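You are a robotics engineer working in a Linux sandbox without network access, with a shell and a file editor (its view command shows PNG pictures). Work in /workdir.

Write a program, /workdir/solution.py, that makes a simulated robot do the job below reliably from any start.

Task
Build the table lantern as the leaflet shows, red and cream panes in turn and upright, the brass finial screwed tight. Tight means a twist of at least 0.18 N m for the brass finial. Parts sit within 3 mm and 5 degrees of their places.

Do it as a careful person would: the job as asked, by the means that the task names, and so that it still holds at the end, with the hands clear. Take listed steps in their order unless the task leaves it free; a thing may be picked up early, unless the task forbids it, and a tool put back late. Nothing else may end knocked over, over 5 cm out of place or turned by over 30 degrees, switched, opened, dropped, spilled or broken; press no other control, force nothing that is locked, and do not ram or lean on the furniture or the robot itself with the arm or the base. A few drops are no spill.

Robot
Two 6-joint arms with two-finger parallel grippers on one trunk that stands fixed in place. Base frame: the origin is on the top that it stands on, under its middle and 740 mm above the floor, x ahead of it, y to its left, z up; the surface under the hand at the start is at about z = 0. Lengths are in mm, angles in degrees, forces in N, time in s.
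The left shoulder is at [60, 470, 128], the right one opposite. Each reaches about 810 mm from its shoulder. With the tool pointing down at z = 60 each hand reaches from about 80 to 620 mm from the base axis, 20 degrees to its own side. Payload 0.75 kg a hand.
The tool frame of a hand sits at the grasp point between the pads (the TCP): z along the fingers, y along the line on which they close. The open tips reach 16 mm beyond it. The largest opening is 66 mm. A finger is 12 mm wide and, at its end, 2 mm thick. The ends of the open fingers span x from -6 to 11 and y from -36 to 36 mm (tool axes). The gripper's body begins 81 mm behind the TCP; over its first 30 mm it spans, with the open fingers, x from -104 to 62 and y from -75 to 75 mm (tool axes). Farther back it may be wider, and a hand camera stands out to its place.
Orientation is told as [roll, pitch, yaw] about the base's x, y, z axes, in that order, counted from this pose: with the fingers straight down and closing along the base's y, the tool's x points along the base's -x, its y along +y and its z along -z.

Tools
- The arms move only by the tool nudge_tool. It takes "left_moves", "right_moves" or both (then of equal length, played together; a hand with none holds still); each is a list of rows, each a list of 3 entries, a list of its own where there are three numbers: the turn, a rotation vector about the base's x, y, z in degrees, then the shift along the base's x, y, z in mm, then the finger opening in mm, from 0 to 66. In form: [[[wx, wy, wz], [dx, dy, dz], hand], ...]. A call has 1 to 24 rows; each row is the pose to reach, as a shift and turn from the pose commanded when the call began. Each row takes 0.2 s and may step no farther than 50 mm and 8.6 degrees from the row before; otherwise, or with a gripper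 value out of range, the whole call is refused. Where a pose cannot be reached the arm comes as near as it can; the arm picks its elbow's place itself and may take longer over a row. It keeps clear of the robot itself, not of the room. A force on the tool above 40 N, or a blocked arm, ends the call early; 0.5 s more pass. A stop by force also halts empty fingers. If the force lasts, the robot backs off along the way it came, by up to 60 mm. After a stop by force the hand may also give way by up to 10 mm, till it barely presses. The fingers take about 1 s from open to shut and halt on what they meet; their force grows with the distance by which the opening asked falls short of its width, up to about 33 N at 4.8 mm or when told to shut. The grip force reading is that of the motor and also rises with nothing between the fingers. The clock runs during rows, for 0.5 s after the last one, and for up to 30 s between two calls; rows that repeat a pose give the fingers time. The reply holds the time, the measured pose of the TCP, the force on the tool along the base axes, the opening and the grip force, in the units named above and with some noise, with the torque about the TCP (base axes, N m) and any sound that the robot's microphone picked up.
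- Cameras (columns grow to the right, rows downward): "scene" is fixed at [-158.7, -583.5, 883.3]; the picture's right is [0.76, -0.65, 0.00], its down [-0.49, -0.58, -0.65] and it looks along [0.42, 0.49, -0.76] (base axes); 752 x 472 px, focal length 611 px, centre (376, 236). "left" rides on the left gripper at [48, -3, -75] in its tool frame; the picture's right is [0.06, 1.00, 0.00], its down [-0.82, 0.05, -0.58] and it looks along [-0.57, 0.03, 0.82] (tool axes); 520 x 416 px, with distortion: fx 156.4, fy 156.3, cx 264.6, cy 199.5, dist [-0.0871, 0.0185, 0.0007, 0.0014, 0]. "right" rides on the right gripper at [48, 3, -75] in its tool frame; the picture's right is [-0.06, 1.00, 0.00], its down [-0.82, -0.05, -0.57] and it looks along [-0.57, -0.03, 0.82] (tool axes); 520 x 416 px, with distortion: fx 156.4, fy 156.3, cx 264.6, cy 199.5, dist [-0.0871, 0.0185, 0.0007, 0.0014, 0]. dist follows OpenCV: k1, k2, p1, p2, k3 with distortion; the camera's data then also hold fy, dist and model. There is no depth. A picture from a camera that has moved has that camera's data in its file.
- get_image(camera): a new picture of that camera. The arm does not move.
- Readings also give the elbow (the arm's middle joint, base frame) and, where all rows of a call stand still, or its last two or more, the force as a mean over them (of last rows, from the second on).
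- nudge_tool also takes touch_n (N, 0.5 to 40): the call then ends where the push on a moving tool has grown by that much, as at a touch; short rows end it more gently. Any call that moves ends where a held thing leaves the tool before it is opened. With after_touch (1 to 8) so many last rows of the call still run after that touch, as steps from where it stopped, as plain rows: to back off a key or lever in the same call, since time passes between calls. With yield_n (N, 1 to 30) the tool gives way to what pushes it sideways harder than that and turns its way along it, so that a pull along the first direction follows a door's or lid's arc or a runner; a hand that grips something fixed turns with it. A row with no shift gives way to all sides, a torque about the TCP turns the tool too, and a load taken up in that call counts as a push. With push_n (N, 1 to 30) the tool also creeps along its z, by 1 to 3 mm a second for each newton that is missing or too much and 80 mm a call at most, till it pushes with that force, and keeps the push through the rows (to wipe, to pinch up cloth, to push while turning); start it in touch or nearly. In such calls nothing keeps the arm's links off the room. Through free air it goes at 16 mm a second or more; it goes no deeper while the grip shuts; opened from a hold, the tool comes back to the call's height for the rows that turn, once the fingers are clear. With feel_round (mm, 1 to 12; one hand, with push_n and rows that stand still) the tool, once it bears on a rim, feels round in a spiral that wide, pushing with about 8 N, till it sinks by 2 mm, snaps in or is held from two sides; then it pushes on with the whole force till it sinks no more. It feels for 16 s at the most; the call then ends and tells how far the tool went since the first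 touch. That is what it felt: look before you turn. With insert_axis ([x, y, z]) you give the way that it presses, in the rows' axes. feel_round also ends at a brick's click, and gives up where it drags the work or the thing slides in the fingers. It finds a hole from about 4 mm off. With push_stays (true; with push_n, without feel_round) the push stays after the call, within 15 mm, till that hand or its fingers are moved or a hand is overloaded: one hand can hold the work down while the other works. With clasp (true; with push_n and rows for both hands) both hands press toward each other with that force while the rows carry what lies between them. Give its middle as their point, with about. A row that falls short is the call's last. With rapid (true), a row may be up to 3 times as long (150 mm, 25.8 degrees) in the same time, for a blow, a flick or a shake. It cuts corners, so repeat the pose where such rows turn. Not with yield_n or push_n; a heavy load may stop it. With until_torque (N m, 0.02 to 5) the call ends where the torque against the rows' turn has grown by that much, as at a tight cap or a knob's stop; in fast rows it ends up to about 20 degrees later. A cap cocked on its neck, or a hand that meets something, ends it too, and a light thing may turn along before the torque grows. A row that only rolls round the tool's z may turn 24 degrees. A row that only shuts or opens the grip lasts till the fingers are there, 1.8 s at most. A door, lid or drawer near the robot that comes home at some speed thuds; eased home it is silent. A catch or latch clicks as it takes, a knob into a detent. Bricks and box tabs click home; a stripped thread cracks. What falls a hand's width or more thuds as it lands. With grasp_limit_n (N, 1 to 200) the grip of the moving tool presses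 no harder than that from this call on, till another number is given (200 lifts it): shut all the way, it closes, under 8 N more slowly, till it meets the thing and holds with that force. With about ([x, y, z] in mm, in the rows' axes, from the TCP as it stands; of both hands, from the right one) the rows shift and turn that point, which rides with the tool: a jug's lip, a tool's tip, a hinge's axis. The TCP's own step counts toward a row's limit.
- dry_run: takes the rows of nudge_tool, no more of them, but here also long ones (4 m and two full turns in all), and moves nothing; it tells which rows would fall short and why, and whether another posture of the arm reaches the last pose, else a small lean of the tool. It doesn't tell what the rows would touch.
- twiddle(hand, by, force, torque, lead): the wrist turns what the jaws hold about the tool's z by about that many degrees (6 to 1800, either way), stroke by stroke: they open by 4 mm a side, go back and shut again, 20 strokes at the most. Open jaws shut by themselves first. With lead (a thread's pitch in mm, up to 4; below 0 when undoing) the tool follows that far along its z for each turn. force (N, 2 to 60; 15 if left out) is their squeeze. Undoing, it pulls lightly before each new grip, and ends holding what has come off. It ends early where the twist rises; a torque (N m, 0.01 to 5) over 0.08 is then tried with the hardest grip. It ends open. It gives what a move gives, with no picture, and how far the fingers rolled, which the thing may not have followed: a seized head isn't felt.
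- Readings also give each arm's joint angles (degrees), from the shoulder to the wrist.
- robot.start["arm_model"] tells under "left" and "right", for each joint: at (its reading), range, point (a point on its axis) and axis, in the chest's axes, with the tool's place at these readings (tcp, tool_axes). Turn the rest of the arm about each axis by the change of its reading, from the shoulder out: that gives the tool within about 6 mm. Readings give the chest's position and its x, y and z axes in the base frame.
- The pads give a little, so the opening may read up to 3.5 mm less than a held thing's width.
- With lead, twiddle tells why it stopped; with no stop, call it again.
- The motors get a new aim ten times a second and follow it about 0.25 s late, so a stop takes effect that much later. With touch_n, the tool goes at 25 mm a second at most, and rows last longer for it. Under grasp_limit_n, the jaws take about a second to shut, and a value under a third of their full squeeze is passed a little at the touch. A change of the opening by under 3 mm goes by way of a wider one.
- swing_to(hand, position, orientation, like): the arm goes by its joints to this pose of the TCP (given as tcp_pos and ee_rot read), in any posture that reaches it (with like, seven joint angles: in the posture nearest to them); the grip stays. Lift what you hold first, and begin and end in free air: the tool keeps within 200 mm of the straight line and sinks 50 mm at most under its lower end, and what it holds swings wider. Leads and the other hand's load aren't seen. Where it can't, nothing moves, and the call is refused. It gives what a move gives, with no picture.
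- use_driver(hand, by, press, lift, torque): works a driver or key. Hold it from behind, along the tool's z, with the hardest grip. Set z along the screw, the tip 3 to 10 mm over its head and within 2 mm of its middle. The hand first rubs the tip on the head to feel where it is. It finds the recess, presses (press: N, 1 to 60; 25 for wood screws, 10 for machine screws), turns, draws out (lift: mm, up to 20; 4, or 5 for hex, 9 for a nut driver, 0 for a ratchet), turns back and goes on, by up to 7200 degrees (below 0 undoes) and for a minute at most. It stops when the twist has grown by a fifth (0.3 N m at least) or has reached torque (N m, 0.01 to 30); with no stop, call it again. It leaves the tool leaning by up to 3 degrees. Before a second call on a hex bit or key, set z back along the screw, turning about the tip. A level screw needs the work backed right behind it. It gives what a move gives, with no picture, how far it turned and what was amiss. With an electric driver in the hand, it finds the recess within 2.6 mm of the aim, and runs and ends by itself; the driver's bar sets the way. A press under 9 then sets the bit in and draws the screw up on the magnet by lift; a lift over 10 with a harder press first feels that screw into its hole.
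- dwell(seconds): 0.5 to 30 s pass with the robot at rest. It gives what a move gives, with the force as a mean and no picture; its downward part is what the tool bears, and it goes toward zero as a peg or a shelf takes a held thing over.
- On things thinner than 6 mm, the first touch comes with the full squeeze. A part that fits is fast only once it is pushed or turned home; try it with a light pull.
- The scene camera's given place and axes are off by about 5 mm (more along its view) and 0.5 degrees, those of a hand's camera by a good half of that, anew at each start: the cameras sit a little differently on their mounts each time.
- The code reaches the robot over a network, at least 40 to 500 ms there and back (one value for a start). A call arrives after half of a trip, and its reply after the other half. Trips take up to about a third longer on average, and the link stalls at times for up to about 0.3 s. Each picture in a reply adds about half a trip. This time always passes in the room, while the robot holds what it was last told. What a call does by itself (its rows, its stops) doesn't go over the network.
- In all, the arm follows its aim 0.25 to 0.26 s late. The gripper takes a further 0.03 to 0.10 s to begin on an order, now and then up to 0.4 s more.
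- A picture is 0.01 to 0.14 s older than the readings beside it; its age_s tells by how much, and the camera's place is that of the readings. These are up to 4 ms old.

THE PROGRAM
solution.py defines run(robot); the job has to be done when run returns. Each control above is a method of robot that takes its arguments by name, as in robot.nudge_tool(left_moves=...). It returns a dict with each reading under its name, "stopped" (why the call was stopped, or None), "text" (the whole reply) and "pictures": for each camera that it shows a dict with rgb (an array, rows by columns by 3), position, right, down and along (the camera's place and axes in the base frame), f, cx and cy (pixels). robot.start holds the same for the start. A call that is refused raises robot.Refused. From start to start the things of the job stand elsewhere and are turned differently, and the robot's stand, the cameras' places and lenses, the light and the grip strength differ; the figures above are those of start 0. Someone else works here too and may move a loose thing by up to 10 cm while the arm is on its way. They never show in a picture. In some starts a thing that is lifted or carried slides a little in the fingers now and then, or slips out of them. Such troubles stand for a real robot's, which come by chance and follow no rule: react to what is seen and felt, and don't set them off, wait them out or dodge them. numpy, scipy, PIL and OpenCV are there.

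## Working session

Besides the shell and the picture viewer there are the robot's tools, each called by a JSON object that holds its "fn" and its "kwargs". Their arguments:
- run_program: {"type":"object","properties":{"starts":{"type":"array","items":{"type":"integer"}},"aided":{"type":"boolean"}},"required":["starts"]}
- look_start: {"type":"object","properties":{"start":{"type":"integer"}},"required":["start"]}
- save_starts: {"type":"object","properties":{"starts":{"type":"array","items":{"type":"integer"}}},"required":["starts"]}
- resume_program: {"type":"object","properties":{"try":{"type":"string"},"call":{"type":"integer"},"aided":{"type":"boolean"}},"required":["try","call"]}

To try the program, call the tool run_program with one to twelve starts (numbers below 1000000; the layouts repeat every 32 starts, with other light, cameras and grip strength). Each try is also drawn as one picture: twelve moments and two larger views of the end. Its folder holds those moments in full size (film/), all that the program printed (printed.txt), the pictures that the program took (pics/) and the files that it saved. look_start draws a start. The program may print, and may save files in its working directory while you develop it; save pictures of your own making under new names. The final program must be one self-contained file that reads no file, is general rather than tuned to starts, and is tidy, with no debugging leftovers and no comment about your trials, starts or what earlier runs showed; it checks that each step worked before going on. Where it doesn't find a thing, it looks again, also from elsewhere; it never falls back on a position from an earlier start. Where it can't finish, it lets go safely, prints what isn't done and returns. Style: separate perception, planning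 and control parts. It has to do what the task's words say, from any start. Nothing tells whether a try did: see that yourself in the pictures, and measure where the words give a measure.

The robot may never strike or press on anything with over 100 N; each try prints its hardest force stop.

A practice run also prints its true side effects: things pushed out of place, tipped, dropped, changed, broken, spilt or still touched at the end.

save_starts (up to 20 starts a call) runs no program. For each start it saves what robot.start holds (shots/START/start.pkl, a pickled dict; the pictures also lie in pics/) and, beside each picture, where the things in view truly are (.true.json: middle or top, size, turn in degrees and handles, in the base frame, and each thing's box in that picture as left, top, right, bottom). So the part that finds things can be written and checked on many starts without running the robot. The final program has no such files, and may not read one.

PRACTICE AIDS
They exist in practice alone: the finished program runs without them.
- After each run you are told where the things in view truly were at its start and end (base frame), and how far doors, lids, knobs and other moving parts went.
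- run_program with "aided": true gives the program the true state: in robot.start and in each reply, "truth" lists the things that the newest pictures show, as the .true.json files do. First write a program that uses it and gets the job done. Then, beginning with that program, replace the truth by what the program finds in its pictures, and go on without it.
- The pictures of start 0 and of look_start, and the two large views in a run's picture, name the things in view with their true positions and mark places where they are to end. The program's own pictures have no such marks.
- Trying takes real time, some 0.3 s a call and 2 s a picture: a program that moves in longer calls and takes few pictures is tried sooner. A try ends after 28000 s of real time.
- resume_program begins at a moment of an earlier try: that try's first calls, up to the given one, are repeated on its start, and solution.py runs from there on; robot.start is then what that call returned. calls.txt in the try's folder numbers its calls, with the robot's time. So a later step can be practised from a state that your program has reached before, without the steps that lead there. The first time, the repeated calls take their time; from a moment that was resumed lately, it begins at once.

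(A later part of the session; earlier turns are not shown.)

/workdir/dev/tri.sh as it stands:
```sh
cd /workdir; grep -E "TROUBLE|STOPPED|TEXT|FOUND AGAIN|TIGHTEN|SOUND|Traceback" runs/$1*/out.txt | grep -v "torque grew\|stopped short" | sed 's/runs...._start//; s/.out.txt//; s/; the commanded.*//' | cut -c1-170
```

{"fn": "run_program", "kwargs": {"starts": [145,148,149,150,151,152,153,154,165,166], "aided": true}}

```text
start 145: the program ran to its end; ended at 1347 s after 669 calls; force stops 0; side effects: none; picture: runs/023_start145/film.png
truly, at the start (base frame, mm): battery candle middle [3.0, 288.0, 28.0], turned 94.0 degrees; amber shade middle [-66.0, -135.0, 33.0], turned 91.0 degrees; lantern post middle [117.0, 325.0, 63.0], turned 84.0 degrees; red pane middle [139.0, -192.0, 58.0], turned -86.0 degrees; lantern post middle [112.0, 280.0, 63.0], turned 84.0 degrees; cream pane middle [143.0, -262.0, 58.0], turned -86.0 degrees; lantern post middle [107.0, 235.0, 63.0], turned 84.0 degrees; red pane middle [191.0, -189.0, 58.0], turned -86.0 degrees; lantern post middle [167.0, 319.0, 63.0], turned 84.0 degrees; cream pane middle [195.0, -259.0, 58.0], turned -86.0 degrees; lantern post middle [162.0, 274.0, 63.0], turned 84.0 degrees; red pane middle [243.0, -186.0, 58.0], turned -86.0 degrees; lantern post middle [157.0, 230.0, 63.0], turned 84.0 degrees; cream pane middle [247.0, -255.0, 58.0], turned -86.0 degrees; crown frame middle [362.0, 227.0, 29.0], turned 15.0 degrees; green roof middle [380.0, -203.0, 21.0], turned -88.0 degrees
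truly, at the end (base frame, mm): lantern post middle [257.0, -72.0, 67.0], turned 56.0 degrees; red pane middle [269.0, -39.0, 62.0], turned -110.0 degrees; lantern post middle [188.0, -85.0, 67.0], turned 105.0 degrees; cream pane middle [222.0, -77.0, 62.0], turned -170.0 degrees; red pane middle [165.0, -58.0, 62.0], turned -50.0 degrees; lantern post middle [143.0, -31.0, 67.0], turned 16.0 degrees; cream pane middle [155.0, 2.0, 62.0], turned -110.0 degrees; lantern post middle [167.0, 35.0, 67.0], turned 59.0 degrees; lantern post middle [281.0, -7.0, 67.0], turned 162.0 degrees; crown frame middle [212.0, -19.0, 144.0], turned -50.0 degrees; green roof middle [212.0, -19.0, 141.0], turned -110.0 degrees; brass finial middle [212.0, -19.0, 181.0], turned -3.0 degrees; post rack middle [137.0, 278.0, 10.0], turned -96.0 degrees; pane rack middle [193.0, -224.0, 10.0], turned -87.0 degrees
The lantern is built.

start 148: the program ran to its end; ended at 1129 s after 652 calls; force stops 0; side effects: none; picture: runs/023_start148/film.png
truly, at the start (base frame, mm): battery candle middle [223.0, 392.0, 28.0], turned -102.0 degrees; amber shade middle [519.0, -32.0, 33.0], turned -55.0 degrees; lantern post middle [132.0, 288.0, 63.0], turned 74.0 degrees; red pane middle [184.0, -173.0, 58.0], turned -72.0 degrees; lantern post middle [120.0, 244.0, 63.0], turned 74.0 degrees; cream pane middle [206.0, -240.0, 58.0], turned -72.0 degrees; lantern post middle [107.0, 201.0, 63.0], turned 74.0 degrees; red pane middle [233.0, -157.0, 58.0], turned -72.0 degrees; lantern post middle [180.0, 274.0, 63.0], turned 74.0 degrees; cream pane middle [256.0, -223.0, 58.0], turned -72.0 degrees; lantern post middle [168.0, 231.0, 63.0], turned 74.0 degrees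; red pane middle [283.0, -140.0, 58.0], turned -72.0 degrees; lantern post middle [155.0, 188.0, 63.0], turned 74.0 degrees; cream pane middle [305.0, -207.0, 58.0], turned -72.0 degrees; crown frame middle [397.0, 296.0, 29.0], turned -104.0 degrees; green roof middle [466.0, -202.0, 21.0], turned -99.0 degrees
truly, at the end (base frame, mm): lantern post middle [261.0, -67.0, 67.0], turned 63.0 degrees; lantern post middle [192.0, -79.0, 67.0], turned 96.0 degrees; red pane middle [270.0, -33.0, 62.0], turned -110.0 degrees; lantern post middle [285.0, -1.0, 67.0], turned 26.0 degrees; cream pane middle [226.0, -73.0, 62.0], turned -170.0 degrees; lantern post middle [147.0, -25.0, 67.0], turned 39.0 degrees; red pane middle [169.0, -52.0, 62.0], turned -50.0 degrees; green roof middle [215.0, -13.0, 141.0], turned -110.0 degrees; brass finial middle [216.0, -13.0, 181.0], turned 116.0 degrees; post rack middle [142.0, 240.0, 10.0], turned -106.0 degrees; pane rack middle [244.0, -190.0, 10.0], turned -72.0 degrees
The lantern is built.

start 149: the program ran to its end; ended at 1352 s after 618 calls; force stops 0; side effects: none; picture: runs/023_start149/film.png
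truly, at the start (base frame, mm): battery candle middle [61.0, 119.0, 28.0], turned -94.0 degrees; amber shade middle [419.0, -25.0, 33.0], turned 136.0 degrees; lantern post middle [111.0, 325.0, 63.0], turned 115.0 degrees; red pane middle [94.0, -198.0, 58.0], turned -70.0 degrees; lantern post middle [130.0, 284.0, 63.0], turned 115.0 degrees; cream pane middle [118.0, -263.0, 58.0], turned -70.0 degrees; lantern post middle [149.0, 243.0, 63.0], turned 115.0 degrees; red pane middle [143.0, -180.0, 58.0], turned -70.0 degrees; lantern post middle [156.0, 346.0, 63.0], turned 115.0 degrees; cream pane middle [167.0, -246.0, 58.0], turned -70.0 degrees; lantern post middle [175.0, 305.0, 63.0], turned 115.0 degrees; red pane middle [191.0, -162.0, 58.0], turned -70.0 degrees; lantern post middle [194.0, 264.0, 63.0], turned 115.0 degrees; cream pane middle [215.0, -228.0, 58.0], turned -70.0 degrees; crown frame middle [371.0, 294.0, 29.0], turned -36.0 degrees; green roof middle [401.0, -184.0, 21.0], turned -88.0 degrees
truly, at the end (base frame, mm): lantern post middle [175.0, -73.0, 67.0], turned 96.0 degrees; red pane middle [188.0, 53.0, 62.0], turned -170.0 degrees; lantern post middle [223.0, 59.0, 67.0], turned 96.0 degrees; lantern post middle [268.0, 5.0, 67.0], turned 164.0 degrees; red pane middle [254.0, -27.0, 62.0], turned -110.0 degrees; lantern post middle [154.0, 47.0, 67.0], turned 119.0 degrees; cream pane middle [209.0, -64.0, 62.0], turned -170.0 degrees; lantern post middle [244.0, -61.0, 67.0], turned 77.0 degrees; lantern post middle [130.0, -19.0, 67.0], turned 97.0 degrees; cream pane middle [144.0, 13.0, 62.0], turned -110.0 degrees; green roof middle [200.0, -7.0, 141.0], turned -50.0 degrees; brass finial middle [200.0, -7.0, 181.0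], turned -39.0 degrees; post rack middle [152.0, 297.0, 10.0], turned -65.0 degrees; pane rack middle [155.0, -212.0, 10.0], turned -70.0 degrees
The lantern is built.

start 150: the program ran to its end; ended at 1372 s after 648 calls; force stops 0; side effects: none; picture: runs/023_start150/film.png
truly, at the start (base frame, mm): battery candle middle [93.0, 174.0, 28.0], turned -47.0 degrees; amber shade middle [420.0, 82.0, 33.0], turned -87.0 degrees; lantern post middle [237.0, 419.0, 63.0], turned 71.0 degrees; red pane middle [95.0, -190.0, 58.0], turned -87.0 degrees; lantern post middle [222.0, 376.0, 63.0], turned 71.0 degrees; cream pane middle [98.0, -260.0, 58.0], turned -87.0 degrees; lantern post middle [208.0, 334.0, 63.0], turned 71.0 degrees; red pane middle [146.0, -187.0, 58.0], turned -87.0 degrees; lantern post middle [284.0, 403.0, 63.0], turned 71.0 degrees; cream pane middle [150.0, -257.0, 58.0], turned -87.0 degrees; lantern post middle [270.0, 360.0, 63.0], turned 71.0 degrees; red pane middle [198.0, -185.0, 58.0], turned -87.0 degrees; lantern post middle [255.0, 318.0, 63.0], turned 71.0 degrees; cream pane middle [202.0, -255.0, 58.0], turned -87.0 degrees; crown frame middle [447.0, 289.0, 29.0], turned -85.0 degrees; green roof middle [407.0, -187.0, 21.0], turned -85.0 degrees
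truly, at the end (base frame, mm): lantern post middle [249.0, -75.0, 67.0], turned -11.0 degrees; lantern post middle [272.0, -9.0, 67.0], turned 118.0 degrees; cream pane middle [258.0, -42.0, 62.0], turned -110.0 degrees; red pane middle [214.0, -81.0, 62.0], turned -170.0 degrees; lantern post middle [179.0, -87.0, 67.0], turned 5.0 degrees; cream pane middle [157.0, -60.0, 62.0], turned -51.0 degrees; lantern post middle [135.0, -33.0, 67.0], turned 50.0 degrees; green roof middle [204.0, -21.0, 141.0], turned -50.0 degrees; brass finial middle [204.0, -21.0, 181.0], turned 88.0 degrees; post rack middle [244.0, 369.0, 10.0], turned -109.0 degrees; pane rack middle [149.0, -224.0, 10.0], turned -87.0 degrees
The lantern is built.

start 151: the program ran to its end; ended at 1097 s after 649 calls; force stops 0; side effects: none; picture: runs/023_start151/film.png
truly, at the start (base frame, mm): battery candle middle [169.0, 263.0, 28.0], turned 85.0 degrees; amber shade middle [303.0, -26.0, 33.0], turned 149.0 degrees; lantern post middle [185.0, 429.0, 63.0], turned 121.0 degrees; red pane middle [187.0, -195.0, 58.0], turned -64.0 degrees; lantern post middle [208.0, 390.0, 63.0], turned 121.0 degrees; cream pane middle [218.0, -258.0, 58.0], turned -64.0 degrees; lantern post middle [232.0, 352.0, 63.0], turned 121.0 degrees; red pane middle [234.0, -172.0, 58.0], turned -64.0 degrees; lantern post middle [228.0, 454.0, 63.0], turned 124.0 degrees; cream pane middle [265.0, -235.0, 58.0], turned -64.0 degrees; lantern post middle [251.0, 416.0, 63.0], turned 121.0 degrees; red pane middle [281.0, -149.0, 58.0], turned -64.0 degrees; lantern post middle [275.0, 378.0, 63.0], turned 121.0 degrees; cream pane middle [312.0, -212.0, 58.0], turned -64.0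 degrees; crown frame middle [445.0, 457.0, 29.0], turned 162.0 degrees; green roof middle [469.0, -101.0, 21.0], turned -85.0 degrees
truly, at the end (base frame, mm): lantern post middle [255.0, -66.0, 67.0], turned 57.0 degrees; lantern post middle [185.0, -77.0, 67.0], turned 99.0 degrees; red pane middle [267.0, -33.0, 62.0], turned -111.0 degrees; lantern post middle [141.0, -23.0, 67.0], turned 13.0 degrees; red pane middle [165.0, -48.0, 62.0], turned -51.0 degrees; lantern post middle [280.0, -1.0, 67.0], turned 80.0 degrees; cream pane middle [220.0, -72.0, 62.0], turned -171.0 degrees; green roof middle [211.0, -11.0, 141.0], turned -51.0 degrees; brass finial middle [210.0, -11.0, 181.0], turned -111.0 degrees; post rack middle [229.0, 403.0, 10.0], turned -59.0 degrees; pane rack middle [249.0, -204.0, 10.0], turned -64.0 degrees
The lantern is built.

start 152: the program ran to its end; ended at 1168 s after 671 calls; force stops 0; side effects: none; picture: runs/023_start152/film.png
truly, at the start (base frame, mm): battery candle middle [245.0, -69.0, 28.0], turned -14.0 degrees; amber shade middle [454.0, 32.0, 33.0], turned -37.0 degrees; lantern post middle [174.0, 426.0, 63.0], turned 89.0 degrees; red pane middle [176.0, -185.0, 58.0], turned -92.0 degrees; lantern post middle [173.0, 381.0, 63.0], turned 89.0 degrees; cream pane middle [174.0, -255.0, 58.0], turned -92.0 degrees; lantern post middle [173.0, 336.0, 63.0], turned 89.0 degrees; red pane middle [228.0, -187.0, 58.0], turned -92.0 degrees; lantern post middle [224.0, 426.0, 63.0], turned 89.0 degrees; cream pane middle [226.0, -257.0, 58.0], turned -92.0 degrees; lantern post middle [223.0, 381.0, 63.0], turned 89.0 degrees; red pane middle [280.0, -189.0, 58.0], turned -92.0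 degrees; lantern post middle [223.0, 336.0, 63.0], turned 89.0 degrees; cream pane middle [278.0, -259.0, 58.0], turned -92.0 degrees; crown frame middle [385.0, 384.0, 29.0], turned -95.0 degrees; green roof middle [439.0, -168.0, 21.0], turned -85.0 degrees
truly, at the end (base frame, mm): battery candle middle [207.0, -16.0, 52.0], turned -19.0 degrees; amber shade middle [207.0, -17.0, 57.0], turned -26.0 degrees; lantern post middle [252.0, -71.0, 67.0], turned 17.0 degrees; red pane middle [254.0, 22.0, 62.0], turned -50.0 degrees; lantern post middle [276.0, -5.0, 67.0], turned 167.0 degrees; cream pane middle [261.0, -38.0, 62.0], turned -110.0 degrees; lantern post middle [163.0, 37.0, 67.0], turned 111.0 degrees; red pane middle [150.0, 5.0, 62.0], turned -110.0 degrees; lantern post middle [182.0, -82.0, 67.0], turned -1.0 degrees; cream pane middle [162.0, -54.0, 62.0], turned -50.0 degrees; lantern post middle [138.0, -28.0, 67.0], turned 51.0 degrees; red pane middle [216.0, -74.0, 62.0], turned -170.0 degrees; lantern post middle [232.0, 49.0, 67.0], turned 28.0 degrees; crown frame middle [207.0, -17.0, 144.0], turned -171.0 degrees; green roof middle [207.0, -17.0, 141.0], turned -111.0 degrees; brass finial middle [207.0, -17.0, 181.0], turned -168.0 degrees
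The lantern is built.

start 153: the program ran to its end; ended at 1318 s after 626 calls; force stops 0; side effects: none; picture: runs/023_start153/film.png
truly, at the start (base frame, mm): battery candle middle [337.0, 148.0, 28.0], turned 178.0 degrees; amber shade middle [-62.0, -246.0, 33.0], turned -170.0 degrees; lantern post middle [76.0, 321.0, 63.0], turned 75.0 degrees; red pane middle [141.0, -176.0, 58.0], turned -93.0 degrees; lantern post middle [64.0, 277.0, 63.0], turned 75.0 degrees; cream pane middle [137.0, -246.0, 58.0], turned -93.0 degrees; lantern post middle [53.0, 234.0, 63.0], turned 75.0 degrees; red pane middle [193.0, -179.0, 58.0], turned -93.0 degrees; lantern post middle [124.0, 308.0, 63.0], turned 75.0 degrees; cream pane middle [189.0, -249.0, 58.0], turned -93.0 degrees; lantern post middle [112.0, 265.0, 63.0], turned 75.0 degrees; red pane middle [245.0, -182.0, 58.0], turned -93.0 degrees; lantern post middle [101.0, 221.0, 63.0], turned 75.0 degrees; cream pane middle [241.0, -252.0, 58.0], turned -93.0 degrees; crown frame middle [366.0, 352.0, 29.0], turned 162.0 degrees; green roof middle [375.0, -190.0, 21.0], turned -90.0 degrees
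truly, at the end (base frame, mm): lantern post middle [256.0, -72.0, 67.0], turned 67.0 degrees; red pane middle [199.0, 40.0, 62.0], turned -170.0 degrees; lantern post middle [141.0, -32.0, 67.0], turned 104.0 degrees; lantern post middle [187.0, -85.0, 67.0], turned 82.0 degrees; red pane middle [267.0, -40.0, 62.0], turned -109.0 degrees; lantern post middle [233.0, 47.0, 67.0], turned 9.0 degrees; cream pane middle [153.0, 1.0, 62.0], turned -109.0 degrees; lantern post middle [164.0, 34.0, 67.0], turned 126.0 degrees; lantern post middle [279.0, -7.0, 67.0], turned 103.0 degrees; cream pane middle [221.0, -79.0, 62.0], turned -170.0 degrees; green roof middle [210.0, -19.0, 141.0], turned -110.0 degrees; brass finial middle [210.0, -19.0, 181.0], turned -61.0 degrees; pane rack middle [191.0, -214.0, 10.0], turned -93.0 degrees; post rack middle [88.0, 274.0, 10.0], turned -105.0 degrees
The lantern is built.

start 154: the program ran to its end; ended at 1261 s after 694 calls; force stops 0; side effects: none; picture: runs/023_start154/film.png
truly, at the start (base frame, mm): battery candle middle [68.0, 256.0, 28.0], turned 15.0 degrees; amber shade middle [499.0, -41.0, 33.0], turned 132.0 degrees; lantern post middle [258.0, 342.0, 63.0], turned 76.0 degrees; red pane middle [149.0, -140.0, 58.0], turned -120.0 degrees; lantern post middle [247.0, 298.0, 63.0], turned 76.0 degrees; cream pane middle [114.0, -201.0, 58.0], turned -120.0 degrees; lantern post middle [236.0, 255.0, 63.0], turned 76.0 degrees; red pane middle [194.0, -166.0, 58.0], turned -120.0 degrees; lantern post middle [306.0, 330.0, 63.0], turned 76.0 degrees; cream pane middle [159.0, -227.0, 58.0], turned -120.0 degrees; lantern post middle [296.0, 286.0, 63.0], turned 76.0 degrees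; red pane middle [239.0, -192.0, 58.0], turned -120.0 degrees; lantern post middle [285.0, 243.0, 63.0], turned 76.0 degrees; cream pane middle [204.0, -253.0, 58.0], turned -120.0 degrees; crown frame middle [441.0, 293.0, 29.0], turned 101.0 degrees; green roof middle [453.0, -250.0, 21.0], turned -74.0 degrees
truly, at the end (base frame, mm): lantern post middle [289.0, -77.0, 67.0], turned 26.0 degrees; red pane middle [254.0, -84.0, 62.0], turned -169.0 degrees; lantern post middle [220.0, -90.0, 67.0], turned 71.0 degrees; cream pane middle [300.0, -44.0, 62.0], turned -109.0 degrees; lantern post middle [312.0, -11.0, 67.0], turned 72.0 degrees; cream pane middle [197.0, -63.0, 62.0], turned -50.0 degrees; lantern post middle [174.0, -37.0, 67.0], turned 54.0 degrees; green roof middle [243.0, -24.0, 141.0], turned -50.0 degrees; brass finial middle [243.0, -24.0, 181.0], turned -133.0 degrees; post rack middle [270.0, 294.0, 10.0], turned -104.0 degrees; pane rack middle [176.0, -198.0, 10.0], turned -120.0 degrees
The lantern is built.

start 165: the program ran to its end; ended at 1470 s after 647 calls; force stops 0; side effects: none; picture: runs/023_start165/film.png
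truly, at the start (base frame, mm): battery candle middle [69.0, 210.0, 28.0], turned -117.0 degrees; amber shade middle [66.0, -312.0, 33.0], turned -10.0 degrees; lantern post middle [240.0, 318.0, 63.0], turned 92.0 degrees; red pane middle [138.0, -167.0, 58.0], turned -93.0 degrees; lantern post middle [242.0, 273.0, 63.0], turned 92.0 degrees; cream pane middle [134.0, -237.0, 58.0], turned -93.0 degrees; lantern post middle [244.0, 228.0, 63.0], turned 92.0 degrees; red pane middle [190.0, -170.0, 58.0], turned -93.0 degrees; lantern post middle [290.0, 320.0, 63.0], turned 92.0 degrees; cream pane middle [186.0, -240.0, 58.0], turned -93.0 degrees; lantern post middle [292.0, 275.0, 63.0], turned 92.0 degrees; red pane middle [242.0, -172.0, 58.0], turned -93.0 degrees; lantern post middle [294.0, 230.0, 63.0], turned 92.0 degrees; cream pane middle [238.0, -242.0, 58.0], turned -93.0 degrees; crown frame middle [435.0, 225.0, 29.0], turned 162.0 degrees; green roof middle [435.0, -224.0, 21.0], turned -76.0 degrees
truly, at the end (base frame, mm): battery candle middle [223.0, -18.0, 52.0], turned -93.0 degrees; amber shade middle [222.0, -18.0, 57.0], turned -2.0 degrees; lantern post middle [268.0, -71.0, 67.0], turned 58.0 degrees; red pane middle [233.0, -77.0, 62.0], turned -170.0 degrees; lantern post middle [154.0, -30.0, 67.0], turned 105.0 degrees; cream pane middle [280.0, -38.0, 62.0], turned -110.0 degrees; lantern post middle [291.0, -5.0, 67.0], turned 170.0 degrees; red pane middle [165.0, 3.0, 62.0], turned -110.0 degrees; lantern post middle [199.0, -84.0, 67.0], turned 12.0 degrees; lantern post middle [177.0, 36.0, 67.0], turned 59.0 degrees; red pane middle [269.0, 22.0, 62.0], turned -50.0 degrees; lantern post middle [246.0, 48.0, 67.0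], turned 36.0 degrees; cream pane middle [178.0, -55.0, 62.0], turned -50.0 degrees; crown frame middle [223.0, -18.0, 144.0], turned 130.0 degrees; green roof middle [222.0, -17.0, 141.0], turned -50.0 degrees; brass finial middle [223.0, -18.0, 181.0], turned -47.0 degrees
The lantern is built.

start 166: the program ran to its end; ended at 1516 s after 827 calls; force stops 0; side effects: none; picture: runs/023_start166/film.png
truly, at the start (base frame, mm): battery candle middle [319.0, -154.0, 28.0], turned 154.0 degrees; amber shade middle [41.0, -245.0, 33.0], turned 98.0 degrees; lantern post middle [129.0, 331.0, 63.0], turned 69.0 degrees; red pane middle [144.0, -147.0, 58.0], turned -95.0 degrees; lantern post middle [113.0, 289.0, 63.0], turned 69.0 degrees; cream pane middle [138.0, -217.0, 58.0], turned -95.0 degrees; lantern post middle [97.0, 247.0, 63.0], turned 69.0 degrees; red pane middle [196.0, -152.0, 58.0], turned -95.0 degrees; lantern post middle [176.0, 314.0, 63.0], turned 69.0 degrees; cream pane middle [190.0, -222.0, 58.0], turned -95.0 degrees; lantern post middle [160.0, 271.0, 63.0], turned 69.0 degrees; red pane middle [247.0, -156.0, 58.0], turned -95.0 degrees; lantern post middle [144.0, 229.0, 63.0], turned 69.0 degrees; cream pane middle [241.0, -226.0, 58.0], turned -95.0 degrees; crown frame middle [442.0, 288.0, 29.0], turned -15.0 degrees; green roof middle [475.0, -190.0, 21.0], turned -90.0 degrees
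truly, at the end (base frame, mm): battery candle middle [207.0, 6.0, 52.0], turned 49.0 degrees; amber shade middle [206.0, 5.0, 57.0], turned 84.0 degrees; lantern post middle [241.0, -55.0, 67.0], turned 66.0 degrees; lantern post middle [171.0, -55.0, 67.0], turned 64.0 degrees; cream pane middle [259.0, 36.0, 62.0], turned -60.0 degrees; lantern post middle [172.0, 67.0, 67.0], turned 109.0 degrees; red pane middle [257.0, -24.0, 62.0], turned -120.0 degrees; lantern post middle [277.0, 5.0, 67.0], turned 64.0 degrees; cream pane middle [206.0, -53.0, 62.0], turned 180.0 degrees; lantern post middle [136.0, 6.0, 67.0], turned 41.0 degrees; red pane middle [154.0, -25.0, 62.0], turned -60.0 degrees; lantern post middle [242.0, 66.0, 67.0], turned 86.0 degrees; cream pane middle [154.0, 36.0, 62.0], turned -121.0 degrees; crown frame middle [206.0, 6.0, 144.0], turned -61.0 degrees; green roof middle [207.0, 6.0, 141.0], turned -61.0 degrees; brass finial middle [206.0, 6.0, 181.0], turned -41.0 degrees
The lantern is built.
```

```bash
cd /workdir; bash dev/tri.sh 023; for f in runs/023*/out.txt; do awk -v f=${f:5:12} '/GRASP base/{k=1} k&&/went/{print f,$0;k=0}' $f; done | cut -c1-130; cat dev/end.py; python dev/end.py 021 022 023 2>&1 | tail -32
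```

```text
145:#660 t1330 TIGHTEN [0.   0.06 0.09 0.11 0.16 0.2  0.22 0.26 0.11 0.31] 24.5
148:#643 t1115 TIGHTEN [0.   0.08 0.13 0.13 0.06 0.12 0.2  0.22 0.28 0.3 ] 24.6
149:#607 t1330 TIGHTEN [0.   0.11 0.14 0.08 0.31] 24.9
150:#91 t215 TROUBLE the shade is not where it was
150:#100 t240 FOUND AGAIN shade [372.54 106.13]
150:#636 t1350 TIGHTEN [0.   0.09 0.15 0.19 0.15 0.2  0.23 0.24 0.31] 24.6
151:#639 t1082 TIGHTEN [0.   0.15 0.12 0.16 0.17 0.23 0.26 0.3 ] 24.8
152:#661 t1149 TIGHTEN [0.   0.14 0.03 0.27 0.29] 25.0
153:#617 t1299 TIGHTEN [0.   0.07 0.12 0.06 0.19 0.21 0.26 0.24] 24.6
154:#627 t1138 TIGHTEN [0.   0.05 0.04 0.05 0.02 0.03 0.05 0.01 0.02 0.03 0.01 0.03 0.03 0.03 0.03 0.04 0.02 0.06 0.04] 24.4
154:#685 t1246 TIGHTEN [0.   0.07 0.14 0.26 0.25] 24.8
165:#639 t1449 TIGHTEN [0.   0.07 0.1  0.17 0.14 0.13 0.06 0.08 0.12 0.21 0.23 0.27] 24.4
166:#99 t218 TROUBLE the base is not where it was
166:#108 t240 FOUND AGAIN base [308.5  22.3]
166:#119 t264 TROUBLE the base is not where it was
166:#128 t285 FOUND AGAIN base [308.59  22.1 ]
166:#138 t307 STOPPED stopped in row 4 (left hand): the held thing left the tool
166:#151 t334 FOUND AGAIN base [310.22  22.11]
166:#161 t356 TROUBLE the base is not where it was
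166:#170 t377 FOUND AGAIN base [310.37  22.36]
166:#182 t404 STOPPED stopped in row 13 (left hand): the held thing left the tool
166:#195 t430 FOUND AGAIN base [279.69  19.79]
166:#816 t1496 TIGHTEN [0.   0.1  0.16 0.14 0.22 0.22 0.14 0.13 0.19 0.28 0.33] 24.4
023_start145 #68 t172 went right [211.35 -16.06  52.24] [-0.08 -0.02  0.05 -0.37 -0.18 -0.73]
023_start148 #61 t137 went right [210.09  -6.58  54.43] [-1.09  0.21 -0.18  2.15 -1.91 -9.67]
023_start149 #71 t196 went left [203.96 -12.36  52.12] [-0.24 -0.03 -0.18  0.64  0.53  2.62]
023_start150 #58 t152 went left [214.12 -22.45  52.85] [-0.21 -0.01 -0.04 -0.52  0.24  3.78]
023_start151 #77 t154 went left [210.87 -12.41  53.86] [-0.18 -0.11  0.    0.21 -0.38  3.29]
023_start152 #107 t224 went left [214.7  -20.82  51.7 ] [-0.31 -0.12 -0.17 -0.76 -1.46  2.25]
023_start153 #61 t158 went right [211.38 -15.96  52.17] [ 0.18 -0.08 -0.01 -0.86  0.77 -0.  ]
023_start154 #72 t170 went left [243.88 -22.74  52.77] [-0.24 -0.15 -0.19  0.93 -0.67  2.45]
023_start165 #61 t174 went right [221.58 -15.49  51.94] [-0.64  0.18 -0.    0.34 -0.47 -7.66]
023_start166 #100 t223 went left [250.  50. 250.] [ 0.5   0.14  0.01  0.79  0.6  -2.36]
023_start166 #120 t269 went left [250.  50. 250.] [ 0.    0.12 -0.09  0.32 -0.71 -1.71]
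023_start166 #143 t318 went left [250.  50. 250.] [-0.09  0.01 -0.18 -0.77 -0.34 -0.51]
023_start166 #162 t361 went left [250.  50. 250.] [ 0.    0.12 -0.09  0.5   0.28 -0.9 ]
023_start166 #187 t414 went left [250.  50. 250.] [ 0.01  0.01  0.02  0.03 -0.53 -0.81]
023_start166 #204 t449 went right [210.69  14.3   52.23] [-0.96  0.48 -0.13  1.49 -1.1  -9.97]
from lib import *
for d in sorted(r for p in sys.argv[1:] for r in glob.glob(f'runs/{p}*')):
    L=[l[2].get('truth') or [] for l in loads(d+'/log.pkl')]
    R=[T for T in L if any(x['name']=='crown frame' and abs(x['centre'][2]-144)<2 for x in T) or any('roof' in x['name'] and abs(x['centre'][2]-141)<2 for x in T)]
    if not R: continue
    f=[x for x in R[-1] if 'finial' in x['name'] or 'roof' in x['name']];c=np.mean([x['centre'] for x in f],0);yaw=f[0]['yaw'];P={}
    for T in R:
        for x in T:
            v=np.subtract(x['centre'],c)
            if norm(v[:2])<80 and ('pane' in x['name'] or 'post' in x['name']): P[round((heading(v)-yaw)/30)%12]=x
    c=np.mean([x['centre'] for k,x in P.items() if k%2==0],0) if sum(k%2==0 for k in P)==6 else c;o=[]
    for k,x in sorted(P.items()):
        v=carry(level(yaw=-yaw-30*k),np.subtract(x['centre'],c))
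        if k%2: o.append(f"{x['name'][0]}{v[0]-60.6:+.1f},{v[1]:+.1f} t{x['tilt']}")
    print(d[5:],' | '.join(o))
021_start123 c-2.1,-0.7 t3 | r+0.1,+0.0 t0 | c-0.2,-0.6 t0 | r+0.5,-0.2 t0 | c+0.7,+0.0 t0 | r+0.1,-1.1 t0
021_start129 r+0.4,-0.8 t0 | c+0.5,+0.3 t0 | r+0.1,+0.1 t0 | c+0.2,-1.2 t0 | r-0.2,-1.0 t0 | c-2.6,-0.6 t3
021_start130 r-0.4,-0.6 t0 | c-0.0,+1.3 t0 | r-0.1,+0.7 t0 | c-0.1,-0.4 t0 | r-0.2,+0.3 t0 | c-0.1,+0.4 t0
021_start131 r-2.5,+0.4 t3 | c+0.2,+1.5 t0 | r-0.1,+1.6 t0 | c+0.4,+1.3 t0 | r+0.0,+1.3 t0 | c-0.6,+0.7 t0
021_start132 c-1.8,-1.3 t3 | r+0.1,-1.3 t0 | c-0.3,-0.7 t0 | r+0.4,-0.7 t0 | c-0.2,-0.4 t0 | r-0.3,-0.7 t0
021_start133 r+0.1,+0.4 t0 | c+0.5,-0.6 t0 | r-2.0,-0.7 t3 | c-2.7,-0.9 t3 | r+0.3,-0.8 t0 | c-2.3,-0.6 t3
021_start134 c+0.5,+0.0 t0 | r-0.5,+0.5 t0 | c+0.1,+0.3 t0 | r-1.8,+0.6 t3 | c+0.1,+0.9 t0 | r-1.2,-0.1 t2
021_start135 c+1.9,+0.6 t3 | r+0.2,+0.7 t0 | c-1.8,+0.5 t3 | r+0.1,+0.9 t0 | c-0.4,+1.4 t0 | r-0.2,+1.1 t0
021_start136 c+2.3,+1.4 t3 | r+0.4,+1.2 t0 | c-0.5,+0.9 t0 | r-0.1,+0.6 t0 | c+0.1,+1.3 t0 | r+0.4,+1.4 t0
021_start137 c-0.3,+1.0 t0 | r-0.0,+1.1 t0 | c+2.0,+0.4 t2 | r+0.1,+0.0 t0 | c-0.2,-0.6 t0 | r+0.1,+1.1 t0
022_start138 r+2.0,+0.2 t2 | c-0.3,-0.3 t0 | r+0.2,-0.9 t0 | c+0.4,-0.3 t0 | r+0.2,-0.2 t0 | c-0.4,+0.8 t0
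022_start139 r-2.6,+0.4 t3 | c-0.9,+0.1 t0 | r+1.9,+0.5 t3 | c+0.3,+0.3 t0 | r+0.3,+0.5 t0 | c-0.3,-0.8 t0
022_start140 r-1.8,+0.3 t3 | c+0.4,+0.6 t0 | r-0.0,+0.8 t0 | c-0.3,+1.6 t0 | r-0.4,+1.4 t0 | c+0.6,+1.0 t0
022_start141 r+0.2,-0.7 t0 | c-0.3,-0.5 t0 | r+2.2,-0.0 t3 | c+0.0,+0.7 t0 | r-0.3,-0.5 t0 | c+0.3,-0.7 t0
022_start142 r-2.7,-1.1 t3 | c-0.1,-1.0 t0 | r+1.4,-0.8 t3 | c+0.5,-1.3 t0 | r-0.4,+0.2 t0 | c+0.1,-0.5 t0
022_start143 c-0.0,-0.1 t0 | r+0.2,-0.2 t0 | c-2.7,+0.5 t3 | r+0.0,+0.2 t0 | c-0.4,-0.5 t0 | r+0.5,-0.8 t0
022_start144 r+0.3,-0.4 t0 | c-0.6,-0.5 t0 | r-0.2,+0.2 t0 | c-1.8,-0.4 t2 | r-0.0,-0.3 t0 | c+1.8,-0.1 t2
022_start146 c+0.1,-1.1 t0 | r+0.3,+0.0 t0 | c-1.7,-0.9 t2 | r+0.5,-0.3 t0 | c-2.2,-0.9 t3 | r+0.0,-0.9 t0
022_start147 c+0.8,+0.6 t0 | r+0.1,+2.3 t0 | c+0.2,+1.2 t0 | r-0.6,+0.5 t0 | c+0.1,+1.5 t0 | r+0.1,+1.6 t0
023_start145 c-1.6,-0.3 t2 | r-0.1,+0.5 t0 | c-0.4,+0.2 t0 | r-1.7,+0.8 t2 | c+0.1,-0.1 t0 | r+0.6,-0.2 t0
023_start148 c+0.3,-0.4 t0 | r-1.6,-0.9 t3 | c-0.2,+0.2 t0 | r-0.4,+1.4 t0 | c-0.4,+0.6 t0 | r+0.3,-0.2 t0
023_start149 r-2.0,-0.3 t3 | c+0.3,-0.6 t0 | r+0.1,+0.5 t0 | c-2.2,+0.3 t2 | r-0.1,+0.6 t0 | c-2.4,-0.1 t3
023_start150 c-2.1,-0.9 t2 | r-0.3,-0.8 t0 | c+0.6,+0.7 t0 | r+0.2,+0.7 t0 | c-0.1,-0.0 t0 | r+0.2,+0.1 t0
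023_start151 r+0.0,+0.2 t0 | c-0.1,+0.6 t0 | r-0.2,+0.9 t0 | c-0.3,+0.1 t0 | r-2.4,-0.2 t3 | c+0.7,+0.1 t0
023_start152 r-2.6,-0.2 t3 | c-2.7,-0.6 t3 | r+0.1,+0.6 t0 | c-0.1,+0.7 t0 | r+0.5,+0.3 t0 | c-2.0,+0.6 t2
023_start153 c+0.4,+0.4 t0 | r+0.1,-0.2 t0 | c-0.3,+0.3 t0 | r-0.6,+0.6 t0 | c-0.2,+0.7 t0 | r+0.3,+1.1 t0
023_start154 c-0.1,+0.5 t0 | r-1.9,+1.5 t3 | c+0.2,+0.4 t0 | r+0.1,-0.1 t0 | c-0.2,+0.4 t0 | r-0.4,+0.6 t0
023_start165 c+0.4,+0.6 t0 | r+0.5,+0.5 t0 | c+2.1,+0.6 t3 | r+0.5,+0.2 t0 | c-2.5,-0.0 t3 | r-0.3,+0.0 t0
023_start166 r-2.0,+0.6 t3 | c+0.0,+1.1 t0 | r+0.7,+1.6 t0 | c+0.0,+1.0 t0 | r+0.2,+1.4 t0 | c-1.9,+0.5 t3
```

```bash
cd /workdir; ls; ls src; wc -l src/*; ls runs | tail -12
```

```text
dev
pics
runs
shots
solution.py
src
start0
v
00_head.py
10_geometry.py
15_chain.py
20_shapes.py
25_parts.py
27_hand.py
30_fit.py
35_calibration.py
45_bench.py
48_find.py
50_plan.py
60_arm.py
70_hands.py
72_fitting.py
73_screwing.py
75_scout.py
80_job.py
   13 src/00_head.py
   88 src/10_geometry.py
   44 src/15_chain.py
   99 src/20_shapes.py
  144 src/25_parts.py
   31 src/27_hand.py
  198 src/30_fit.py
   76 src/35_calibration.py
  138 src/45_bench.py
  134 src/48_find.py
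  230 src/50_plan.py
  174 src/60_arm.py
  131 src/70_hands.py
  104 src/72_fitting.py
   99 src/73_screwing.py
   99 src/75_scout.py
  174 src/80_job.py
 1976 total
022_start146
022_start147
023_start145
023_start148
023_start149
023_start150
023_start151
023_start152
023_start153
023_start154
023_start165
023_start166
```

```bash
cd /workdir; head -c 9000 runs/023_start166/out.txt
```

```text
#5 t11 went right [ 300.   -446.31  240.  ] [-0.   -0.1   0.    0.6  -0.39  0.1 ]
#6 t15 went left [250.  50. 250.] [ 0.2  0.1 -0.1 -0.3 -0.  -2.4]
#8 t19 went left [400. 130. 250.] [ 0.1  0.   0.1  0.3  0.1 -1.3]
#10 t22 went left [270. 240. 250.] [-0.2 -0.2  0.2  0.6 -0.3 -0.2]
#12 t25 went left [110. 200. 250.] [ 0.   0.   0.  -0.7  2.3  1.9]
#14 t29 went left [290. 430. 250.] [-0.1 -0.2 -0.1 -0.7  0.5  0.1]
#16 t32 went left [400. 380. 250.] [-0.1 -0.2  0.  -0.4  0.1  1. ]
#18 t37 went left [300.   446.69 240.  ] [ 0.   -0.1   0.3   0.7   0.21 -0.  ]
#19 t42 went right [ 400. -380.  250.] [ 0.   0.2 -0.  -0.9 -0.4  0.5]
#21 t45 went right [ 290. -430.  250.] [-0.   0.1  0.1  0.8 -0.7  0.1]
#23 t49 went right [ 110. -200.  250.] [ 0.3 -0.1 -0.   0.5  0.8  1.4]
#25 t52 went right [ 270. -240.  250.] [-0.2  0.2 -0.1 -1.3 -0.6 -1.1]
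#27 t56 went right [ 400. -130.  250.] [ 0.   0.1 -0.2  1.2  0.3 -0.1]
#29 t59 went right [250. -50. 250.] [ 0.1 -0.3 -0.1  1.1  2.  -1.4]
#30 t59   examine base [313.   6.] [0.72 0.69 0.65] 3 [302.23   8.08] 29.55
#30 t59   spot 0.9 0.71
#31 t63 went right [302.23   8.08 150.  ] [ 0.22  0.22 -0.27 -0.23  1.22 -0.5 ]
#32 t63 cal 0.8 [304.1   10.9   -1.11]
#33 t68 went right [321.3    4.26 145.  ] [ 0.1   0.14  0.01  0.2   0.33 -2.69]
#34 t68 cal 0.79 [312.58  19.65  -0.03]
#36 t74 went right [298.76  15.1  145.  ] [ 0.04 -0.05  0.11 -1.07  0.31 -0.24]
#37 t74 cal 0.76 [316.43  17.22   0.14]
#39 t83 went right [ 300.   -446.31  240.  ] [ 0.19  0.15  0.11 -0.65  0.65  0.86]
#41 t90 went left [315.09  17.67 150.  ] [-0.05  0.09 -0.13  0.71 -0.37  0.4 ]
#42 t90 cal 0.8 [304.93   8.15   7.05]
#43 t94 went left [283.21  21.87 145.  ] [ 0.15 -0.05 -0.05 -0.08 -1.11  0.79]
#44 t94 cal 0.75 [303.22  19.2    0.48]
#46 t101 went left [308.32  34.22 145.  ] [-0.15 -0.11  0.15 -0.06  0.5   2.21]
#47 t101 cal 0.77 [301.3   21.22  -0.14]
#49 t107 went left [300.   446.69 240.  ] [ 0.13  0.08 -0.05 -0.1   1.15 -0.19]
#51 t114 went right [300.09  17.6  150.  ] [ 0.06 -0.02  0.2  -1.86  0.12 -1.02]
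#52 t114 cal 0.79 [315.03  17.76  -0.16]
#53 t118 went right [322.95   3.13 145.  ] [-0.13  0.18 -0.06  0.1   0.65 -3.99]
#54 t118 cal 0.8 [314.71  17.98  -0.12]
#56 t125 went right [298.06  14.81 145.  ] [-0.1  -0.14 -0.02  0.01 -0.25 -2.75]
#57 t125 cal 0.76 [315.16  17.87   0.04]
#57 t125 waists [-0.92 -0.86]
#57 t125 leaflet 5.07
#57 t125   examine roof [ 478. -186.] [0.61 0.59 0.57] 3 [ 479.87 -186.65] 30.48
#57 t125   spot 0.89 0.6
#57 t125   examine crown frame [436. 294.] [0.59 0.53 0.57] 3 [439.12 297.21] -11.84
#57 t125   spot 0.7 0.58
#57 t125   examine crown frame [ 187. -174.] [0.26 0.27 0.28] 1 [ 173.26 -170.33] 23.74
#57 t125   spot 0.42 0.14
#57 t125   examine pane rack [ 196. -186.] [0.69 0.63 0.79] 3 [ 197.44 -185.08] 85.68
#57 t125   spot 0.75 0.74
#57 t125   examine pane rack [127. 282.] [0.15 0.23 0.38] 1 [136.74 258.16] 98.7
#57 t125   spot 0.57 0.19
#57 t125 redness [0.15 0.2  0.21 0.59 0.67 0.81]
#57 t125   examine post rack [133. 273.] [0.53 0.62 0.69] 3 [134.13 273.4 ] 72.1
#57 t125   spot 0.76 0.66
#57 t125   examine finial [445. -30.] [0.67 0.74 0.73] 3 [443.84 -29.22] 0.0
#57 t125   spot 0.68 0.74
#57 t125   examine shade [  49. -246.] [0.53 0.55 0.7 ] 1 [  63.   -260.78] 0.0
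#57 t125   spot 0.73 0.35
#57 t125   examine shade [424. -48.] [0.22 0.12 0.17] 1 [415.07 -29.13] 0.0
#57 t125   spot 0.18 0.11
#57 t125   examine shade [442.  15.] [0.2  0.18 0.07] 3 [420.8    7.15] 0.0
#57 t125   spot 0.18 0.19
#57 t125   examine shade [586. -96.] [0.24 0.12 0.42] 2 [594.99 -96.25] 0.0
#57 t125   spot 0.14 0.18
#57 t125   examine shade [448. -57.] [0.14 0.12 0.15] 1 [448.86 -77.2 ] 0.0
#57 t125   spot 0.13 0.07
#57 t125   examine shade [  76. -249.] [0.19 0.28 0.6 ] 1 [  57.61 -257.93] -0.0
#57 t125   spot 0.1 0.3
#57 t125   examine candle [ 322. -153.] [0.56 0.66 0.59] 3 [ 323.4  -152.62] 0.0
#57 t125   spot 0.7 0.63
#57 t125   examine candle [ -14. -387.] [0.23 0.28 0.25] 2 [ -10.96 -386.5 ] 0.0
#57 t125   spot 0.6 0.25
#57 t125   examine candle [ 160. -555.] [0.09 0.33 0.33] 2 [ 152.05 -586.36] 0.0
#57 t125   spot 0.5 0.33
#57 t125   examine candle [-20.  60.] [0.12 0.11 0.1 ] 2 [-18.52  60.83] -0.0
#57 t125   spot 0.44 0.11
#60 t143 went right [ 300.   -446.31  240.  ] [0.04 0.17 0.06 0.21 0.84 0.4 ]
#62 t148 went left [250.  50. 225.] [-0.03  0.1  -0.04 -0.59  0.79  0.46]
#64 t152 went left [400. 130. 225.] [ 0.07 -0.08 -0.11 -0.2   1.4  -0.01]
#66 t155 went left [270. 240. 225.] [-0.15 -0.07 -0.05 -0.51  0.3  -0.29]
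#68 t158 went left [110. 200. 225.] [ 0.17  0.09  0.14 -0.48  1.31  0.03]
#70 t162 went left [290. 430. 225.] [ 0.11 -0.3  -0.21 -0.27 -0.95  1.54]
#72 t165 went left [400. 380. 225.] [-0.02  0.02 -0.02 -0.72 -1.58 -0.01]
#74 t169 went left [300.   446.69 240.  ] [-0.06 -0.03  0.26 -1.32  1.82 -0.58]
#75 t172 went right [ 400. -380.  225.] [-0.14 -0.14  0.03 -0.81 -0.06  1.02]
#77 t175 went right [ 290. -430.  225.] [-0.09  0.12  0.01 -0.3  -0.63  0.23]
#79 t179 went right [ 110. -200.  225.] [ 0.1   0.2   0.06  1.05 -1.05 -1.08]
#81 t182 went right [ 270. -240.  225.] [-0.12 -0.17  0.05 -0.05  0.06  1.18]
#83 t186 went right [ 400. -130.  225.] [ 0.08 -0.21  0.02 -0.93 -0.47  1.2 ]
#85 t189 went right [250. -50. 225.] [ 0.1  -0.06  0.08 -1.48 -1.03  1.86]
#86 t189 leaflet 4.81
#86 t189   examine shade [  46. -246.] [0.68 0.56 0.65] 2 [  45.42 -245.01] -0.0
#86 t189   spot 0.34 0.67
#86 t189   examine shade [415. -54.] [0.15 0.21 0.21] 1 [393.93 -61.51] -0.0
#86 t189   spot 0.25 0.1
#86 t189 CHECKPOINT 0
#86 t189 SHIFT base [210.  10.] left 0.93 0.0
#88 t197 went right [ 300.   -446.31  240.  ] [-0.07  0.08 -0.03 -1.18 -0.92 -0.78]
#90 t204 went left [310.37  18.35  68.  ] [-0.19 -0.12  0.14 -0.86  0.05  2.11]
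#91 t204 track base 0.8 284 [-0.04 -0.07  0.89 -0.59  0.26  0.15]
#93 t207 track base 0.77 254 [-0.01 -0.06  0.   -0.23  0.59  0.09]
#93 t207   settle [-0.22 -0.09  0.11  0.42  0.16] -2.05
#94 t209   settle [-0.43 -0.09 -0.05  0.79 -0.98] -0.66
#95 t211   settle [-0.02 -0.   -0.04 -0.36  1.22] -2.95
#96 t213   settle [-0.51 -0.13 -0.05 -0.17 -0.98] 1.45
#97 t215   settle [-0.4  -0.07  0.35 -0.15 -0.32] -0.26
#98 t216 GRASP base [ 0.19 -0.32 -0.35 -0.11 -0.32  0.29] width 0.0
#99 t218 TROUBLE the base is not where it was
#100 t223 went left [250.  50. 250.] [ 0.5   0.14  0.01  0.79  0.6  -2.36]
#102 t227 went left [400. 130. 250.] [-0.1  -0.12 -0.06  0.3  -0.59  0.39]
#104 t232 went left [300.   446.69 240.  ] [-0.05 -0.03  0.16  0.52 -0.32 -0.71]
#105 t236 went right [ 400. -130.  250.] [-0.02  0.14 -0.09  1.35 -0.62 -1.01]
#107 t240 went right [250. -50. 250.] [ 0.24  0.04 -0.03  0.7  -1.02  1.19]
#108 t240   examine base [310.  21.] [0.72 0.69 0.72] 3 [308.5  22.3] 32.83
#108 t240   spot 0.92 0.72
#108 t240 FOUND AGAIN base [308.5  22.3]
#108 t240 SHIFT base [210.  10.] left 0.93 0.0
#110 t247 went right [ 300.   -446.31  240.  ] [ 0.03 -0.22  0.17  0.12  0.12  1.34]
#112 t254 went left [311.56  19.    68.  ] [-0.11 -0.07 -0.12 -1.65 -0.96 -0.69]
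#113 t254 track base 0.8 281 [-0.03 -0.07  0.13 -1.86 -0.22  0.23]
#115 t257 track base 0.76 255 [-0.02 -0.06 -0.    0.08  0.24  0.1 ]
#115 t257   settle [-0.31 -0.17 -0.23  0.11 -0.21] -3.35
#116 t259   settle [-0.36 -0.09  0.15  0.36 -1.09] 0.84
#117 t261   settle [-0.13 -0.05  0.15 -0.4   0.74] -1.16
#118 t262 GRASP base [ 0.01 -0.01 -0.15  0.99  0.24  1.15] width 0.0
#119 t264 TROUBLE the base is not where it was
#120 t269 went left [250.  50. 250.] [ 0.    0.12 -0.09  0.32 -0.71 -1.71]
#122 t272 went left [400. 130. 250.] [-0.11  0.08  0.03  0.79 -0.39  0.7 ]
#124 t277 went left [300.   446.69 240.  ] [ 0.16 -0.22  0.27 -0.58  0.77  0.59]
#125 t282 went right [ 400. -130.  250.] [-0.02  0.04  0.01 -0.15 -1.13  1.41]
#127 t285 went right [250. -50. 250.] [ 0.14 -0.06  0.08 -1.23 -0.53  0.19]
#128 t285   examine base [310.  21.] [0.69 0.69 0.71] 3 [308.59  22.1 ] 32.87
#128 t285   spot 0.93 0.7
#128 t285 FOUND AGAIN base [308.59  22.1 ]
#128 t285 SHIFT base [210.  10.] left 0.93 0.0
#130 t292 went right [ 300.   -446.31  240.  ] [ 0.13 -0.42  0.06 -1.68 -0.52  2.26]
#132 t299 went left [311.65  18.8   68.  ] [-0.18  0.02 -0.27 -0.16 -0.65 -0.3 ]
#133 t299 track base 0.8 278 [-0.02 -0.06  0.07 -1.74  0.23  0.04]
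#135 t302 track base 0.77 252 [-0.01 -0.06 -0.   -0.23  0.38  0.36]
#135 t302   settle [-0.19 -0.1  -0.02 -0.22  0.68] -2.31
#136 t304   settle [-0.22 -0.08 -0.07 -0.22  0.36] 0.69
#137 t306 GRASP base [ 0.11 -0.29  0.07  0.3   0.05 -0.67] width 43.0
#138 t307 STOPPED stopped in row 4 (left hand): the held thing left the tool; the commanded pose is now the measured one
#138 t307 TROUBLE the left arm stopped short: stopped in row 4 (left hand): the held thing left the tool; the commanded pose is now the measured one
#143 t318 went left [250.  50. 250.] [-0.09  0.01 -0.18 -0.77 -0.34 -0.51]
#145 t321 went left [400. 130. 250.] [ 0.09  0.08  0.13 -1.04  1.59 -0.15]
#147 t326 went left [300.   446.69 240.  ] [ 0.05 -0.13  0.26  0.5
```

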